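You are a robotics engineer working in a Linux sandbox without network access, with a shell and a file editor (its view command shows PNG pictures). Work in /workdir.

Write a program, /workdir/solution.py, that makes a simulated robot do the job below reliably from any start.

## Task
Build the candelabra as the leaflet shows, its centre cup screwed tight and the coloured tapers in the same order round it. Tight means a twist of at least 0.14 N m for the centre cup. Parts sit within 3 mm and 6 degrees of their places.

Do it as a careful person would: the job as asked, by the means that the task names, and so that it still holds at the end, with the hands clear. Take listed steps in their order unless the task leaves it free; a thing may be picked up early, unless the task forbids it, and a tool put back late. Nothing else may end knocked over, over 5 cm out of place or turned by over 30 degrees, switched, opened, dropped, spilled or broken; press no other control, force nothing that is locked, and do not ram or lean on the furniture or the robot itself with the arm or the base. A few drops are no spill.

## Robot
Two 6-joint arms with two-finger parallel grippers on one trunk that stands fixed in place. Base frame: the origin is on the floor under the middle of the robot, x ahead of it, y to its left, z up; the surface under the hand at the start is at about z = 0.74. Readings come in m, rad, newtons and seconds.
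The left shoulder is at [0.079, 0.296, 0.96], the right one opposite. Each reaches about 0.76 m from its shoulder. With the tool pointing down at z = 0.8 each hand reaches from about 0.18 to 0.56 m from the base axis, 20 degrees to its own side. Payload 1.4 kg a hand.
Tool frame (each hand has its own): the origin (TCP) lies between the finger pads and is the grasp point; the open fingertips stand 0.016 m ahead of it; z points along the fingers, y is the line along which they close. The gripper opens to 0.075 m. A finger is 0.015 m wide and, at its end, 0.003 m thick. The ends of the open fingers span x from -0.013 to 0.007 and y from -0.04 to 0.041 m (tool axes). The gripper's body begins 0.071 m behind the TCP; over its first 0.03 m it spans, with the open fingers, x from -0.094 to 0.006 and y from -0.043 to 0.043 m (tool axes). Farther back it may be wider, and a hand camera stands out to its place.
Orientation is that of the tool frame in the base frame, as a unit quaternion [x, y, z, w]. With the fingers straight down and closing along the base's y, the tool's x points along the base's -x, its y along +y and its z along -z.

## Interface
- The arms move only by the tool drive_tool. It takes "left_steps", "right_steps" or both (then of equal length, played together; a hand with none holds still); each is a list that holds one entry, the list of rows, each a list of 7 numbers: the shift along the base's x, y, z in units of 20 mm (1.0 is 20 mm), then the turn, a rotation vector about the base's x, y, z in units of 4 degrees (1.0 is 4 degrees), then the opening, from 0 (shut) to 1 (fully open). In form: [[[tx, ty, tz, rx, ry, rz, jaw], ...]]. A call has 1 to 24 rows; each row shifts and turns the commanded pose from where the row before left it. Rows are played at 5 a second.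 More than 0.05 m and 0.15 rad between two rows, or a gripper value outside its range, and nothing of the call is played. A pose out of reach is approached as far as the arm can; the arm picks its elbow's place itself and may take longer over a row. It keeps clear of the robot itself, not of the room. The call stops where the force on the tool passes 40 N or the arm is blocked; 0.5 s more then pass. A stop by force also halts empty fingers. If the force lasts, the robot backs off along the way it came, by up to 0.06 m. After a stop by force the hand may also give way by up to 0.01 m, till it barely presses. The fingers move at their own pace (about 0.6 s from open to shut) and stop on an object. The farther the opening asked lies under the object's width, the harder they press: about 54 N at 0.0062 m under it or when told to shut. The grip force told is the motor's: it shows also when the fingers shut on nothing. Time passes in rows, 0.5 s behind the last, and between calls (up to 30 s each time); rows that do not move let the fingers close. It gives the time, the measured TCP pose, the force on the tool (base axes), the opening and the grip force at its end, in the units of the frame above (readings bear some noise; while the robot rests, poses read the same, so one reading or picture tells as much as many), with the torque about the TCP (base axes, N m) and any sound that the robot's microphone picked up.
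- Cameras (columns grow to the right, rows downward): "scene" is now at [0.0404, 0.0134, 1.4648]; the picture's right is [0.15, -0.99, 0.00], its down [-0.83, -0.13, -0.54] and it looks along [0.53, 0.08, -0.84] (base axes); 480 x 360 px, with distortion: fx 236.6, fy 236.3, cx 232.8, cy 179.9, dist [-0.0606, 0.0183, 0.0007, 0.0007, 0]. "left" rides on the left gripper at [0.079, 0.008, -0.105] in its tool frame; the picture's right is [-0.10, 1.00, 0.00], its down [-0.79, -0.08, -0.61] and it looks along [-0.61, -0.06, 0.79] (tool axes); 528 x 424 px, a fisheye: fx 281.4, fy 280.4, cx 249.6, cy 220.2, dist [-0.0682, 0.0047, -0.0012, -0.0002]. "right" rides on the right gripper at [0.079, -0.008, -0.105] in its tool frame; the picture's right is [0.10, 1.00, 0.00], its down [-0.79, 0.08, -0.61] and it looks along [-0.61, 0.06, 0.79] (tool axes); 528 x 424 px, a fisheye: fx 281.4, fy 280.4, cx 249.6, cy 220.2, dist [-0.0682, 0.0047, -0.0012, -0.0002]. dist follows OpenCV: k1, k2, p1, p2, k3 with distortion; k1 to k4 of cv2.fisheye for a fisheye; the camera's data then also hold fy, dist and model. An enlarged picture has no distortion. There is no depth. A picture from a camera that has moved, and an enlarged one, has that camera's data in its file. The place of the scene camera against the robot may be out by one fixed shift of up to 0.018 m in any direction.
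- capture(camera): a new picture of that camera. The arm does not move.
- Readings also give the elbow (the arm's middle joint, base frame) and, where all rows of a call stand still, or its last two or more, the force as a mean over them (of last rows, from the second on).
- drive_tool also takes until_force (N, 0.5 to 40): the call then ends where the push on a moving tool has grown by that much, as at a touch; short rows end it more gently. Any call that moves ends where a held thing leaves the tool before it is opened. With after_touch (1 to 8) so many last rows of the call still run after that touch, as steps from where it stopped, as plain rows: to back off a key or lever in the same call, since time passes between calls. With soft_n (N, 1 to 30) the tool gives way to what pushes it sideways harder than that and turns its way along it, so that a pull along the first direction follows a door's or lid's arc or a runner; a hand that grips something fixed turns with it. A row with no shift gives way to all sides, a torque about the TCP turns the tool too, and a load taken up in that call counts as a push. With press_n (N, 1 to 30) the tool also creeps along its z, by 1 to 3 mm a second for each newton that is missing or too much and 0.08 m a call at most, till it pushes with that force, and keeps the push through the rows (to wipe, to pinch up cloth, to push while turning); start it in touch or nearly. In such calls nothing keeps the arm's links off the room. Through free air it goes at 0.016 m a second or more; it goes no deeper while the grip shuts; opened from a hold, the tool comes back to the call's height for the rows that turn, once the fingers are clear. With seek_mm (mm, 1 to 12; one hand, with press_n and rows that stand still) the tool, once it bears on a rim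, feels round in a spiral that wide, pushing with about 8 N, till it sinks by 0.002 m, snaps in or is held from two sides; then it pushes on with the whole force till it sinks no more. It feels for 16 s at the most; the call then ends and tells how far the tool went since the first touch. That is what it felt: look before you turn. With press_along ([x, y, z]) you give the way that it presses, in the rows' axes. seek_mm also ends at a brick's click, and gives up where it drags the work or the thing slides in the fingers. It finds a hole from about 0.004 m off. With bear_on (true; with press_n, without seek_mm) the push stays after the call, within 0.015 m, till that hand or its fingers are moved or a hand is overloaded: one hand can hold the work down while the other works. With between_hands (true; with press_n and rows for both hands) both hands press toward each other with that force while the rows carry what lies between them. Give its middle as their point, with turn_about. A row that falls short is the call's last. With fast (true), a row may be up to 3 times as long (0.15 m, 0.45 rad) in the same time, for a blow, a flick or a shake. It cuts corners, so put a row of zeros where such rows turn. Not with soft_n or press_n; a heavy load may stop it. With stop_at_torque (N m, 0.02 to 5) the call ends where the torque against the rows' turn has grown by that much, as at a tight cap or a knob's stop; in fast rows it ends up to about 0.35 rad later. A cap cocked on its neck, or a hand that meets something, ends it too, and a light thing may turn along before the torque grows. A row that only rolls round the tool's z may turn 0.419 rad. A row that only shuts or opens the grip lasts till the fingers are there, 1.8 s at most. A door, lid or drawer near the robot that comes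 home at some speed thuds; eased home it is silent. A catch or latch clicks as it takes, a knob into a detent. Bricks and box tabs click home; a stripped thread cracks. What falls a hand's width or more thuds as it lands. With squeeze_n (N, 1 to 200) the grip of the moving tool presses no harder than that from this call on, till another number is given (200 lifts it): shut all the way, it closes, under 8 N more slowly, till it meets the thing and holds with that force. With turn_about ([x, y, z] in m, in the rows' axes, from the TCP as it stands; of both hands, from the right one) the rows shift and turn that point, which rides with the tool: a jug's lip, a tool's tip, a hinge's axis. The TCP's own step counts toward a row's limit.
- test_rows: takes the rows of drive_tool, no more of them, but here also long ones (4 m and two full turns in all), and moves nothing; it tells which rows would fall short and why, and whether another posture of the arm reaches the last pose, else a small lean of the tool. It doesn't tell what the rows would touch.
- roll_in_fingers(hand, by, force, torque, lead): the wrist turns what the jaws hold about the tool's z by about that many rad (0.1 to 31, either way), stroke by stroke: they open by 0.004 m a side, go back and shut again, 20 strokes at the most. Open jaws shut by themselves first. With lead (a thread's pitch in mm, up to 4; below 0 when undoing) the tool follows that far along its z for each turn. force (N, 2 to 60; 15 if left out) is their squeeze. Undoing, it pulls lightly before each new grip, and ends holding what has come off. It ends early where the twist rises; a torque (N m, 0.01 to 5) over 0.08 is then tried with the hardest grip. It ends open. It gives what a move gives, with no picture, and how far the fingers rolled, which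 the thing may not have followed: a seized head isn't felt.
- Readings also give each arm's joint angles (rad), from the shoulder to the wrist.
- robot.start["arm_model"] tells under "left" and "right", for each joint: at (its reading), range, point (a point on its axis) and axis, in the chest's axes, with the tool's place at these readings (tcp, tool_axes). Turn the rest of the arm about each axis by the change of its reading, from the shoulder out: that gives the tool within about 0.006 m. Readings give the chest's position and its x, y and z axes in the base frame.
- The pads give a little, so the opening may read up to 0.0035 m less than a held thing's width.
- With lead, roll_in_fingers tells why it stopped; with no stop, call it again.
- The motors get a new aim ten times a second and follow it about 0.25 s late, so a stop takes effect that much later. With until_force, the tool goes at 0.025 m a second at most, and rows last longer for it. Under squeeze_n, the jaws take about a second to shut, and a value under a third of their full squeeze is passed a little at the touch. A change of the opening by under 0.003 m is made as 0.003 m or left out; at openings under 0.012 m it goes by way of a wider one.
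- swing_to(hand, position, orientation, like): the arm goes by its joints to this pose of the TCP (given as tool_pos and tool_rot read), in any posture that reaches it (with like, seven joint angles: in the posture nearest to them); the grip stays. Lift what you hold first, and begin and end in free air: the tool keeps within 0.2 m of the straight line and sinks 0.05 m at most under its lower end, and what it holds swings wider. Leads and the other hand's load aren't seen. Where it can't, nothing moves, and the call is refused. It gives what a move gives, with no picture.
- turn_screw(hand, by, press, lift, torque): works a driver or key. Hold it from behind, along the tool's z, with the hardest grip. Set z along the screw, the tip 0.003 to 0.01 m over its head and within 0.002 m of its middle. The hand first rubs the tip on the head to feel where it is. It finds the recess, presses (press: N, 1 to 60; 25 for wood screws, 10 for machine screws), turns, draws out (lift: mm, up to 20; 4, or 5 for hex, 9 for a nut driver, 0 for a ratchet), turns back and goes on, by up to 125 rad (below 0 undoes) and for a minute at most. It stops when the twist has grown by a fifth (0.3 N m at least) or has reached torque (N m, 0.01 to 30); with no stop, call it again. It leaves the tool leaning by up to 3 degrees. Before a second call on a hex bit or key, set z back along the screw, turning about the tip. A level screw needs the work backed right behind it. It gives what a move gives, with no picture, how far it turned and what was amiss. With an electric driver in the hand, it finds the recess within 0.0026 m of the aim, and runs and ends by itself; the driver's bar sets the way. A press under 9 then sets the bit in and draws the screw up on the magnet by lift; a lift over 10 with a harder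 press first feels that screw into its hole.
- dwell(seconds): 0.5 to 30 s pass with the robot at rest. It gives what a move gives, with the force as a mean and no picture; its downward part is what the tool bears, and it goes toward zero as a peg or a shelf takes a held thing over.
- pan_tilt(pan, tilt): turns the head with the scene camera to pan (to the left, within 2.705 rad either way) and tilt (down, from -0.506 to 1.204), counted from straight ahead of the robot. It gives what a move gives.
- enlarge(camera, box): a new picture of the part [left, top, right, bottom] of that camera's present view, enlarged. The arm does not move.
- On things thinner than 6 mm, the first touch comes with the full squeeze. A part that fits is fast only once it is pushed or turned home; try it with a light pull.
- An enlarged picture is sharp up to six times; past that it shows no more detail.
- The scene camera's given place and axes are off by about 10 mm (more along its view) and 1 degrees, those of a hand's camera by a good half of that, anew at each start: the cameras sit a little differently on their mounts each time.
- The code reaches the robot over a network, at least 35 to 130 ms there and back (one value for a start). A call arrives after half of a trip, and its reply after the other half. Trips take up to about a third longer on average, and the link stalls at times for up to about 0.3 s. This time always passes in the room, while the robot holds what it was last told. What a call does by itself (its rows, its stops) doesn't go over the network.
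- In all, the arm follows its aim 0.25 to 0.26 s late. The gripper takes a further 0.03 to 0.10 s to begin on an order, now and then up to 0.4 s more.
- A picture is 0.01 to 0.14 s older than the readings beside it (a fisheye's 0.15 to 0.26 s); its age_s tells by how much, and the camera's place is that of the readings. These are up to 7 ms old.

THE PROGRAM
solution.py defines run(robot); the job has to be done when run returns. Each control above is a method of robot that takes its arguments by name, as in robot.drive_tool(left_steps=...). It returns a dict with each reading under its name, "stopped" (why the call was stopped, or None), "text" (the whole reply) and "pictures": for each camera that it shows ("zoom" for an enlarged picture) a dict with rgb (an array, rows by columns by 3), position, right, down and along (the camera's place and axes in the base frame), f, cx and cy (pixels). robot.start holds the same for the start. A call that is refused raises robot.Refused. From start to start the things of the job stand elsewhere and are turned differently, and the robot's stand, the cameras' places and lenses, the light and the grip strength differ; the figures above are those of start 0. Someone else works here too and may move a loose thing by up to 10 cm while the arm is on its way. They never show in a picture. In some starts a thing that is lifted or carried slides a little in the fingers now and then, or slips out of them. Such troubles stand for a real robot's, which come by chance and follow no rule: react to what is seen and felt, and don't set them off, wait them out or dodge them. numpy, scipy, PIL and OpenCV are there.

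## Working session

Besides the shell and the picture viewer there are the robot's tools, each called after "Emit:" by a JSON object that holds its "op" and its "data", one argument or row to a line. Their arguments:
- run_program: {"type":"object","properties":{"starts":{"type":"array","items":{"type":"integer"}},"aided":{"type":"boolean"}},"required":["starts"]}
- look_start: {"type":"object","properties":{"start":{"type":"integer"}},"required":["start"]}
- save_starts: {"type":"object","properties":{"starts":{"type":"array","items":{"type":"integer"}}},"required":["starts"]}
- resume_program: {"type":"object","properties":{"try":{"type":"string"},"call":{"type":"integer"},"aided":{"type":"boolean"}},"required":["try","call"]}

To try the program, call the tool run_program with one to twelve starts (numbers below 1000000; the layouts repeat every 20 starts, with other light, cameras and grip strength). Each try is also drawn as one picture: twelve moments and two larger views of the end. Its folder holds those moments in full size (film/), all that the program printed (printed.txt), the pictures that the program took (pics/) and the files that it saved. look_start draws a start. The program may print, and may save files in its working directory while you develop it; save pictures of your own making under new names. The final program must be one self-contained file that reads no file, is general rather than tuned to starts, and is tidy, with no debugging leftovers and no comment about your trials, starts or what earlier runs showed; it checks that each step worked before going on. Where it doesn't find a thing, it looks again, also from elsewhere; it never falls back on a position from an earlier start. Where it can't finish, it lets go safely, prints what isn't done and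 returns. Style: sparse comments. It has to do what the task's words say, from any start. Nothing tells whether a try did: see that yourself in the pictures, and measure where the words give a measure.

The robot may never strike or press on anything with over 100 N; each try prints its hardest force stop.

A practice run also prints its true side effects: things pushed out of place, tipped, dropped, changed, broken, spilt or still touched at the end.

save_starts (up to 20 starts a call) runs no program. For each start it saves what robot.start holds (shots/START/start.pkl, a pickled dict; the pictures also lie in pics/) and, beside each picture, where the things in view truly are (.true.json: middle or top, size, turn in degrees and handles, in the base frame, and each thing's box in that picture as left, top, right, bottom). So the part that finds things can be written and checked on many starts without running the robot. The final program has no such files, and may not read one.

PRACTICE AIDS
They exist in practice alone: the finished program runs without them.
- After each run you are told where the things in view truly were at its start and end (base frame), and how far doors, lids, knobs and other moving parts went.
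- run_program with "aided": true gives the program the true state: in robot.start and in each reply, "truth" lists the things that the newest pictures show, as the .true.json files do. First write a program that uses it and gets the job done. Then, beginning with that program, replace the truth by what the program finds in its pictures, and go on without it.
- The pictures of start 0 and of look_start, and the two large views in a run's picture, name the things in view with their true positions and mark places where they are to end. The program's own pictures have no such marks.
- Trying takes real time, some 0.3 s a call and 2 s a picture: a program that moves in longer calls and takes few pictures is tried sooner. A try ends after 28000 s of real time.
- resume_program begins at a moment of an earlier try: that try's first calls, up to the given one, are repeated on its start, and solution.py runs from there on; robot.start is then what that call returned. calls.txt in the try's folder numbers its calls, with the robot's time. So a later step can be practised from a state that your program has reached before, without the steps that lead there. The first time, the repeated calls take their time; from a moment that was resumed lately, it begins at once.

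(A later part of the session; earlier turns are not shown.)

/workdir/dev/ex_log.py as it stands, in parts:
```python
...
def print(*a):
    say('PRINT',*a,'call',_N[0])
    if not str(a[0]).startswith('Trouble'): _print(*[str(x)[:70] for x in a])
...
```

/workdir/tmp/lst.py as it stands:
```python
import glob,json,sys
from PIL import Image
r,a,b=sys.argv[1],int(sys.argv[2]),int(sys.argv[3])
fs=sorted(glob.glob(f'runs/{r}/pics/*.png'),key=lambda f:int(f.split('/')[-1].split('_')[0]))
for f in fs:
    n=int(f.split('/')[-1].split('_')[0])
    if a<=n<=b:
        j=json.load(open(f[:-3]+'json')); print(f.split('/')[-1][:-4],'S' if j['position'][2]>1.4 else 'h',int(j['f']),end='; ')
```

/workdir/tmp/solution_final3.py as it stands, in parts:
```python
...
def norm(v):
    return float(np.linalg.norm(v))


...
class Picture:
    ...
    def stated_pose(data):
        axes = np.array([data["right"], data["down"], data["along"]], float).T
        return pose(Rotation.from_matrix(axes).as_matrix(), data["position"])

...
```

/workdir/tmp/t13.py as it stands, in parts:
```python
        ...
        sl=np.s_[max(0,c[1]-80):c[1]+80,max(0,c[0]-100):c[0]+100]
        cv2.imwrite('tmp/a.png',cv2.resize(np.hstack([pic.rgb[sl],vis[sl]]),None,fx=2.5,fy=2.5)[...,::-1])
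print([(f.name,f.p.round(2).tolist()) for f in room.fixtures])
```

```bash
cd /workdir; cmp solution.py tmp/solution_final3.py && echo same; python3 - <<'EOF'
import glob,cv2,numpy as np,json
tiles=[]
for k in (99,101,105,106,108,110,113,115,117,120,123):
    fs=sorted(glob.glob(f'runs/037_start{k}/pics/*_zoom.png'),key=lambda f:int(f.split('/')[-1].split('_')[0]))[-9:]
    best=None
    for f in fs:
        d=json.load(open(f[:-3]+'json'))
        if d['position'][2]<1.3 or d['f']>900: continue
        foot={99:(.399,.107),101:(.386,-.01),105:(.346,.167),106:(.345,.114),108:(.357,.073),110:(.368,.094),113:(.357,.14),115:(.347,.058),117:(.353,.044),120:(.354,.154),123:(.358,.062)}[k]
        v=np.array([*foot,.87])-d['position']; z=v@d['along']; p=np.array([v@d['right'],v@d['down']])/z*d['f']+(d['cx'],d['cy'])
        im=cv2.imread(f); pad=cv2.copyMakeBorder(im,300,300,300,300,0); x,y=(p+300).astype(int)
        if not(150<x<pad.shape[1]-150 and 150<y<pad.shape[0]-150): continue
        c=pad[y-150:y+150,x-150:x+150]; s=(c.sum(-1)>0).mean()
        if best is None or s>best[0]: best=(s,c)
    c=best[1].copy(); cv2.putText(c,str(k),(4,20),0,.7,(0,0,255),2); tiles.append(c)
tiles.append(np.zeros_like(tiles[0]))
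cv2.imwrite('tmp/a.png',np.vstack([np.hstack(tiles[i:i+4]) for i in (0,4,8)]))
EOF
python3 tmp/lst.py 037_start138 215 330 | fold -w 220
```

```text
same
216_zoom h 207; 219_zoom h 214; 220_zoom S 1389; 224_zoom h 214; 225_zoom S 1389; 227_zoom h 217; 228_zoom S 1393; 232_zoom h 217; 233_zoom S 1389; 237_zoom h 215; 238_zoom S 1389; 240_zoom h 216; 241_zoom S 1389; 245_zo
om h 218; 246_zoom S 1389; 250_zoom h 475; 251_zoom S 1388; 253_zoom h 538; 255_zoom h 502; 260_zoom h 449; 262_zoom h 443; 267_zoom h 414; 268_zoom S 1388; 272_zoom h 407; 273_zoom S 1386; 278_zoom h 391; 279_zoom S 136
3; 281_zoom h 350; 282_zoom S 1386; 286_zoom h 331; 287_zoom S 1363; 291_zoom h 328; 292_zoom S 1386; 296_zoom h 401; 297_zoom S 1384; 300_zoom S 684; 301_zoom S 680; 302_zoom S 713; 303_zoom S 704; 304_zoom S 687; 305_z
oom S 683; 308_zoom h 498; 310_zoom S 684; 311_zoom S 679; 312_zoom S 713; 313_zoom S 704; 314_zoom S 692; 315_zoom S 687; 318_zoom h 506; 323_scene S 215; 324_zoom S 698; 325_zoom S 690; 326_zoom S 667; 327_zoom S 708; 
328_zoom S 698; 329_zoom S 676; 330_zoom S 672; 
```

View /workdir/tmp/a.png

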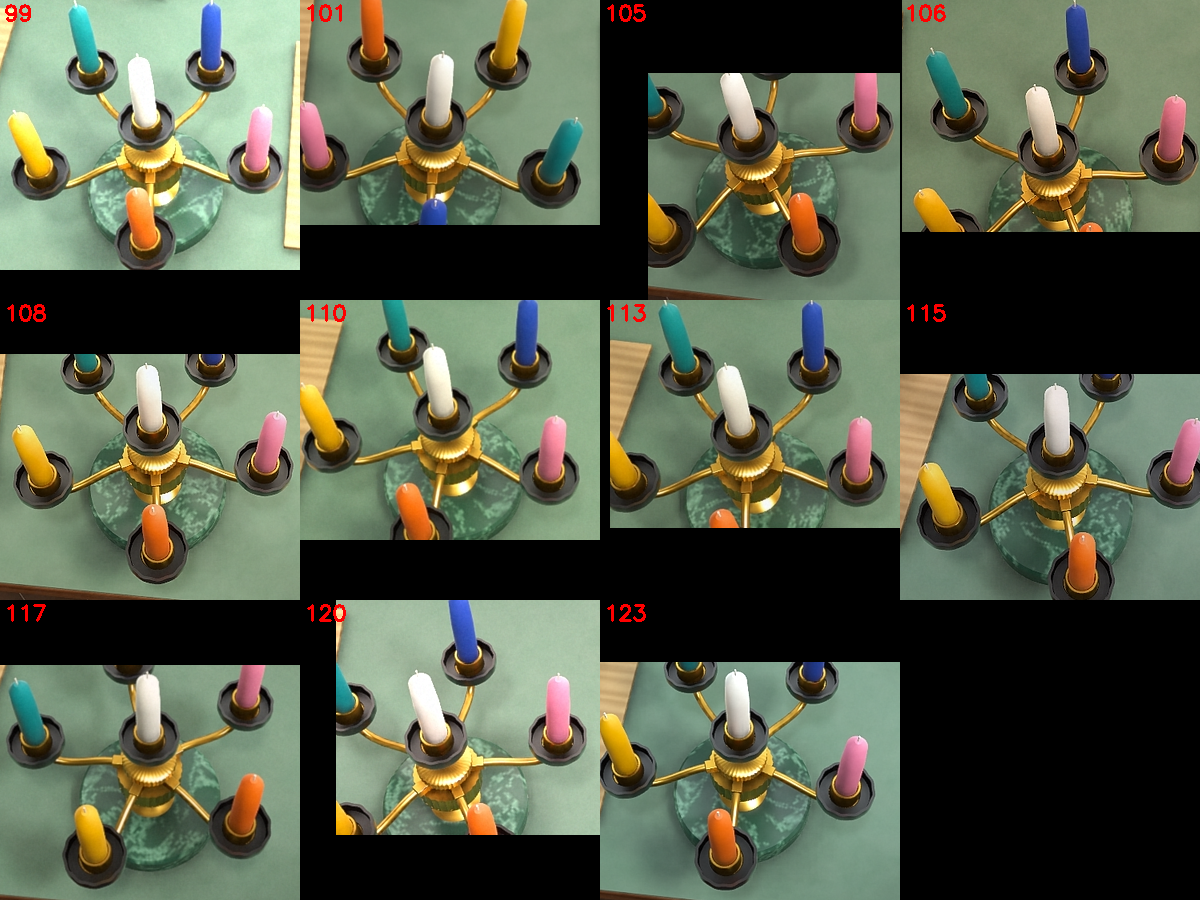

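View /workdir/runs/037_start138/film.png

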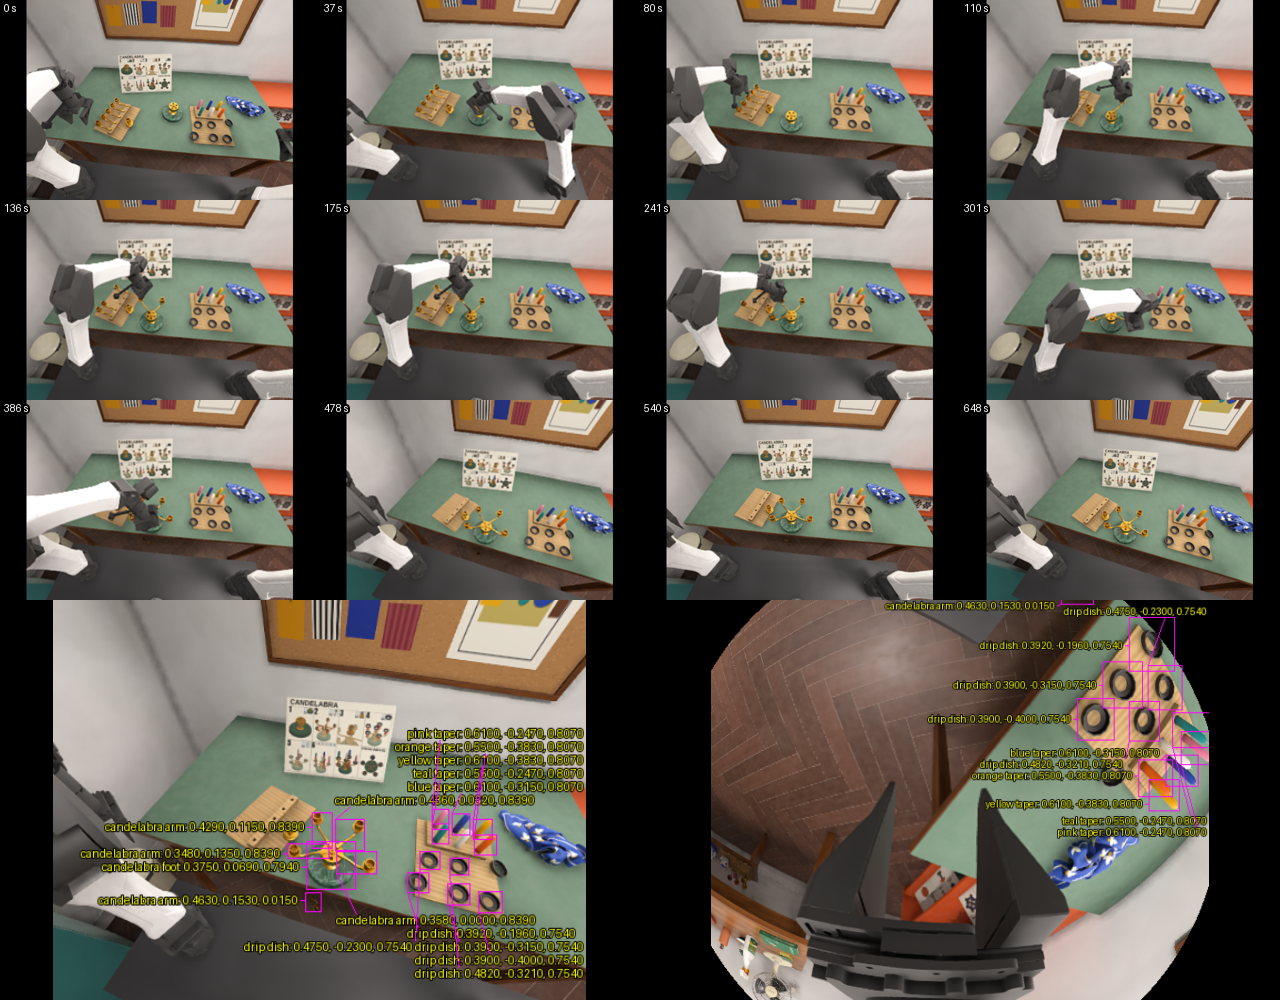

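```bash
cd /workdir && sed -n '262,309p' runs/037_start138/calls.txt | tr '\n' ';' | fold -w 220; S=0.6 python3 tmp/show.py 037_start138:267,272,278,281,286,291,296,308 2>&1 | tail -2; cat tmp/show.py
```

```text
262 364.0 s drive_tool;263 364.9 s drive_tool;264 366.1 s drive_tool;265 366.1 s enlarge;266 366.2 s enlarge;267 374.9 s drive_tool;268 375.6 s drive_tool;269 375.7 s enlarge;270 375.7 s enlarge;271 375.8 s enlarge;272 3
75.8 s enlarge;273 375.9 s enlarge;274 375.9 s enlarge;275 386.2 s drive_tool;276 386.2 s enlarge;277 394.7 s drive_tool;278 394.8 s enlarge;279 394.8 s enlarge;280 394.9 s enlarge;281 394.9 s enlarge;282 395.0 s enlarge
;283 395.0 s enlarge;284 405.4 s drive_tool;285 406.4 s drive_tool;286 406.4 s enlarge;287 415.9 s drive_tool;288 416.9 s drive_tool;289 418.0 s pan_tilt;290 418.1 s capture;291 418.1 s enlarge;292 418.2 s enlarge;293 41
8.2 s enlarge;294 418.3 s enlarge;295 418.3 s enlarge;296 418.4 s enlarge;297 418.4 s enlarge;298 418.5 s enlarge;299 418.5 s enlarge;300 429.4 s drive_tool;301 429.5 s enlarge;302 437.8 s drive_tool;303 437.8 s enlarge;
304 437.9 s enlarge;305 437.9 s enlarge;306 438.0 s enlarge;307 438.0 s enlarge;308 438.1 s enlarge;309 438.1 s enlarge;import glob,json,sys,cv2,numpy as np,os
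exec(open('/workdir/dev/devlib.py').read())
ims=[]; S=float(os.environ.get('S',1))
for a in sys.argv[1:]:
    r,cs=a.split(':')
    for c in cs.split(','):
        f=glob.glob(f'/workdir/runs/{r}/pics/{int(c):03d}_*.png')[0]; im=cv2.imread(f); im=cv2.resize(im,None,fx=S,fy=S,interpolation=cv2.INTER_AREA if S<1 else cv2.INTER_CUBIC)
        cv2.putText(im,f'{r[-2:]}:{c}',(3,14),0,.5,(0,0,255),2); ims.append(im)
pack(ims,'/workdir/tmp/a.png',int(os.environ.get('W',1500)))
```

View /workdir/tmp/a.png

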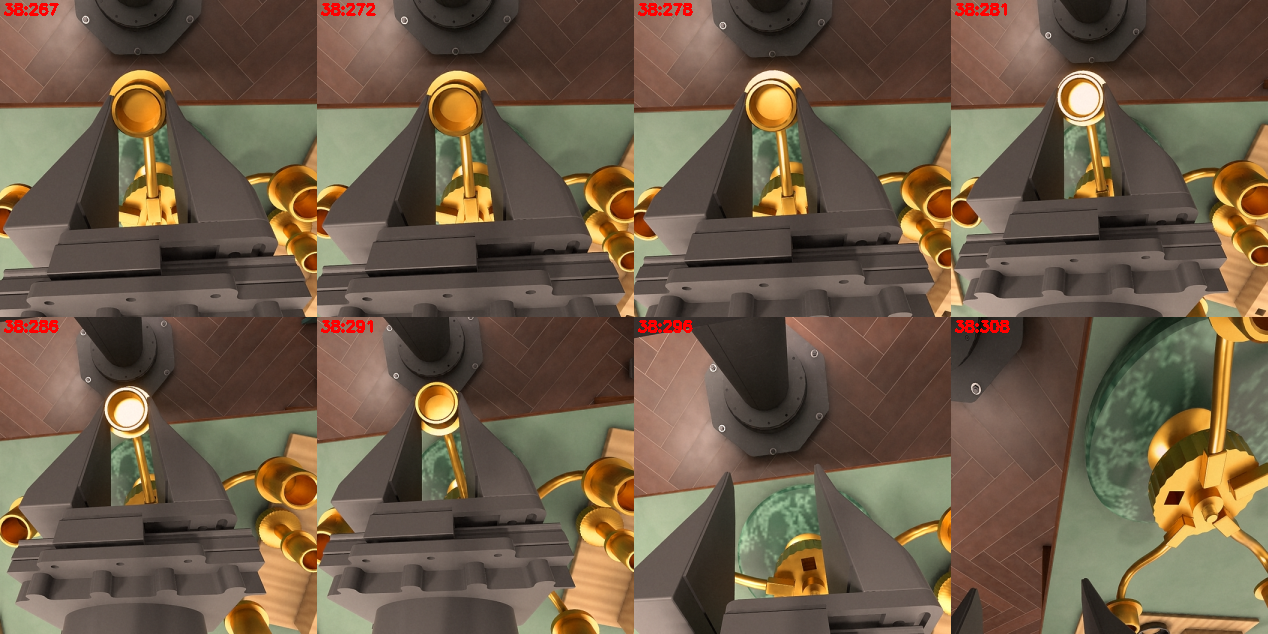

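```bash
cd /workdir; python3 - <<'EOF'
import glob,re,numpy as np,collections
rows=collections.defaultdict(list)
for f in glob.glob('runs/02[4-9]_start*/log.txt'):
    name=None; seq=[]
    for l in open(f):
        m=re.match(r'>> mount (.*) call',l)
        if m: name=m.group(1); seq=[]
        m=re.match(r'\s+(lower|wiggle) to (\S+): \[(.*?)\] \[(.*?)\]',l)
        if m and name:
            p=np.array(m.group(3).split(),float); r=np.array(m.group(4).split(),float); k=name if name in('arm','dish','centre cup') else 'taper'
            seq.append((k,float(m.group(2)),np.hypot(*p[:2]),p[2],np.linalg.norm(r),f[5:16]))
        m=re.match(r'\s+mount RESULT .* (ok|CROOKED)',l)
        if m and seq:
            top=max(s[1] for s in seq)
            for s in seq:
                if s[1]<top-1 and s[3]<top-4-2.2: rows[s[0]].append(s[2:]+(m.group(1),s is seq[-1]))
            seq=[]
for k,v in rows.items():
    a=np.array([x[0] for x in v]); le=np.array([x[2] for x in v])
    print(k,len(v),'aside',np.percentile(a,[50,95,99,100]).round(1),'lean',np.percentile(le,[50,95,99,100]).round(1))
    print('  ',[(round(float(x[0]),1),float(x[1]),round(float(x[2])),x[3],x[4],x[5]) for x in sorted(v,key=lambda x:-x[0])[:4]])
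    print('  ',[(round(float(x[0]),1),float(x[1]),round(float(x[2])),x[3],x[4],x[5]) for x in sorted(v,key=lambda x:-x[2])[:4]])
EOF
```

```text
arm 417 aside [0.7 1.3 2.6 4. ] lean [0.9 1.9 3.  3.7]
   [(4.0, 0.7, 3, '025_start81', 'ok', True), (3.4, -0.9, 3, '024_start67', 'ok', True), (2.8, 2.1, 2, '024_start68', 'ok', False), (2.8, 10.5, 1, '028_start96', 'ok', False)]
   [(1.3, -1.1, 4, '028_start88', 'ok', True), (1.3, -0.9, 4, '025_start86', 'ok', True), (1.4, -1.8, 3, '028_start90', 'ok', True), (1.5, -1.7, 3, '025_start75', 'ok', True)]
centre cup 49 aside [0.4 1.1 1.2 1.2] lean [0.8 1.6 1.8 1.8]
   [(1.2, 6.8, 1, '025_start73', 'ok', False), (1.1, 5.7, 0, '025_start84', 'ok', True), (1.1, 5.6, 0, '025_start87', 'ok', True), (1.1, 5.6, 1, '024_start10', 'ok', True)]
   [(0.4, 3.1, 2, '024_start77', 'ok', True), (0.1, 4.4, 2, '028_start90', 'ok', True), (0.2, 4.4, 2, '028_start96', 'ok', True), (0.6, 4.8, 2, '024_start62', 'ok', True)]
dish 587 aside [0.7 1.8 2.8 6. ] lean [1.1 2.4 3.7 7.4]
   [(6.0, -0.7, 1, '025_start84', 'ok', True), (4.7, 17.0, 1, '028_start85', 'ok', False), (3.9, -0.8, 1, '024_start74', 'ok', True), (3.4, 1.2, 1, '025_start84', 'ok', False)]
   [(0.9, 0.5, 7, '025_start78', 'ok', True), (1.0, 1.3, 5, '025_start87', 'ok', False), (0.9, 10.7, 4, '025_start83', 'ok', False), (2.4, 0.7, 4, '025_start72', 'ok', True)]
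taper 457 aside [ 0.9  5.6  8.8 13. ] lean [1.7 5.1 6.8 9.4]
   [(13.0, 10.9, 9, '024_start63', 'ok', False), (12.0, 0.0, 9, '028_start89', 'ok', True), (10.8, 2.3, 7, '025_start86', 'ok', False), (9.3, -0.6, 6, '028_start88', 'ok', True)]
   [(12.0, 0.0, 9, '028_start89', 'ok', True), (13.0, 10.9, 9, '024_start63', 'ok', False), (10.8, 2.3, 7, '025_start86', 'ok', False), (7.6, -0.8, 7, '029_start93', 'ok', True)]
```

```bash
cd /workdir; cmp solution.py tmp/solution_final3.py && echo same; wc -l solution.py; grep -n "open(\|pickle\|np.load\|imwrite\|truth\|\.save" solution.py | head; python3 -c "import ast;ast.parse(open('solution.py').read());print('ok')"
```

```text
same
2648 solution.py
ok
```

```bash
cd /workdir; grep -n "def enter" -A95 src/85_work.py | head -220
```

```text
317:    def enter(self, place, spin):
318-        """Starts the held part in its place; returns how high it still is."""
319-        kind, part = self.grip, self.hand.held
320-        for radius in (3 * MM, 4 * MM, 5 * MM):
321-            # A taper's end is easily taken for the rim of its cup, so the last clear look at it is trusted.
322-            part.doubt = grip_doubt(part.seat, 0.3 if kind is TAPER_KIND else 1)
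323-            for _ in range(3):
324-                aside, _, lean = self.lower(place, spin, kind.entry + 4 * MM)
325-                if aside < 1.2 * MM and lean < 2 * DEG:
326-                    break
327-            part.doubt = grip_doubt(part.seat)
328-            if aside > 5 * MM or not self.sees_tip():
329-                break
330-            height = self.lower(place, spin, kind.entry - 7 * MM, False)[1]
331-            if height > kind.entry - 2.2 * MM:
332-                height = self.wiggle(place, spin, [kind.entry - 6 * MM] * 2, radius, 0)[1]
333-            if height < kind.entry - 2.2 * MM:
334-                return height
335-        raise Failed(f"the {part.name} does not go in")
336-
337-    def put_in(self, place, spin):
338-        kind = self.grip
339-        self.travel(shifted(place.T @ spin, (kind.entry + Planner.HOVER) * UP) @ inv(self.hand.held.seat))
340-        self.look(place.on, place.T[:3, 3])
341-        height = self.enter(place, spin)
342-        for extra, rock in ((4, 2), (6, 3), (9, 3.5), (12, 4)):
343-            goal = kind.rest - extra * MM
344-            if height < kind.rest + 1.2 * MM:
345-                break
346-            if not kind.round:
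347-                height = self.wiggle(place, spin, (height - 3 * MM, goal), 0, rock * DEG)[1]
348-            elif extra < 6:
349-                height = self.lower(place, spin, goal, False)[1]
350-            else:
351-                height = self.wiggle(place, spin, (height - 3 * MM, max(goal, height - 7 * MM)), 2 * MM, 0)[1]
352-
353-    def mount(self, place):
354-        """Puts the held part in; if it does not sit right then, it stays a loose part."""
355-        part, spin = self.hand.held, self.spin_for(place)
356-        seat = shifted(place.seat @ spin, self.grip.rest * UP)
357-        with self.planner.attempt(place.T @ spin @ inv(part.seat)):
358-            self.put_in(place, spin)
359-        self.let_go(JUST_PUT, place.on, seat)
360-        self.draw_back()
361-        try:
362-            self.look(part, None, True)
363-        finally:
364-            part.doubt = LYING
365-        off = between(place.on.T @ seat, part.T)
366-        if math.hypot(*off[:2], max(off[2], 0)) < 2.8 * MM and norm(off[3:5]) < 5 * DEG:
367-            place.part, part.doubt = part, SEATED
368-        else:
369-            part.seat = inv(place.on.T) @ part.T
370-
371-    def circle(self, foot, T, angle, step=0.035, free=False, **options):
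372-        """Takes the hand from a pose round the foot's axis, as along the thread."""
373-        angles = np.linspace(0, angle, int(abs(angle) / 0.15) + 2)[1:]
374-        poses = [shifted(turned_about(T, foot.p, rot(a * UP)), a / (2 * math.pi) * PITCH * MM * UP) for a in angles]
375-        self.hand.through(poses, step, free, **options)
376-
377-    def twist(self, foot, angle, step=0.035, **options):
378-        """Turns the held cup clockwise on its stud, bearing down a little."""
379-        cup = self.hand.held
380-        upright = shifted(turned_about(cup.T, cup.p, align(cup.T[:3, 2], UP)), (foot.p - cup.p) * (1, 1, 0) - 2 * MM * UP)
381-        self.circle(foot, upright @ inv(cup.seat), -angle, step, **options)
382-
383-    def wind(self, place, span):
384-        """Turns the held cup; tells whether that has made it tight."""
385-        hand, cup, foot = self.hand, self.hand.held, place.on
386-        count = math.ceil(span / (75 * DEG))
387-        for _ in range(count):
388-            try:
389-                self.twist(foot, span / count, 0.035 if (cup.p - place.T[:3, 3])[2] > 0.7 * MM else 0.011, stop_at_torque=0.2)
390-                met = hand.reading("torque")[2] > 0.25
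391-            except Stopped:
392-                met = True
393-            foot.doubt = FLAT * (1, 1, 1, 1, 1, 4)
394-            self.look(foot, place.T[:3, 3])
395-            if met:
396-                for lead in (2, 2, 3, 3, 4, 5, 6):
397-                    self.twist(foot, lead * DEG)
398-                    if hand.reading("torque")[2] > TIGHT:
399-                        return True
400-                return False
401-        return False
402-
403-    def stroke(self, place, span, hold):
404-        """Grips the cup, winds it, and goes back with open fingers unless it is tight."""
405-        hand, cup, foot = self.hand, place.part, place.on
406-        facing = levelled(cup.T, 0)[:3, :3]
407-        self.look(cup)
408-        self.grasp(cup, hold, CUP_KIND)
409-        try:
410-            tight = self.wind(place, span)
411-        finally:
412-            self.let_go(JUST_PUT, foot, inv(foot.T) @ pose(facing, (*foot.p[:2], cup.p[2])))
```

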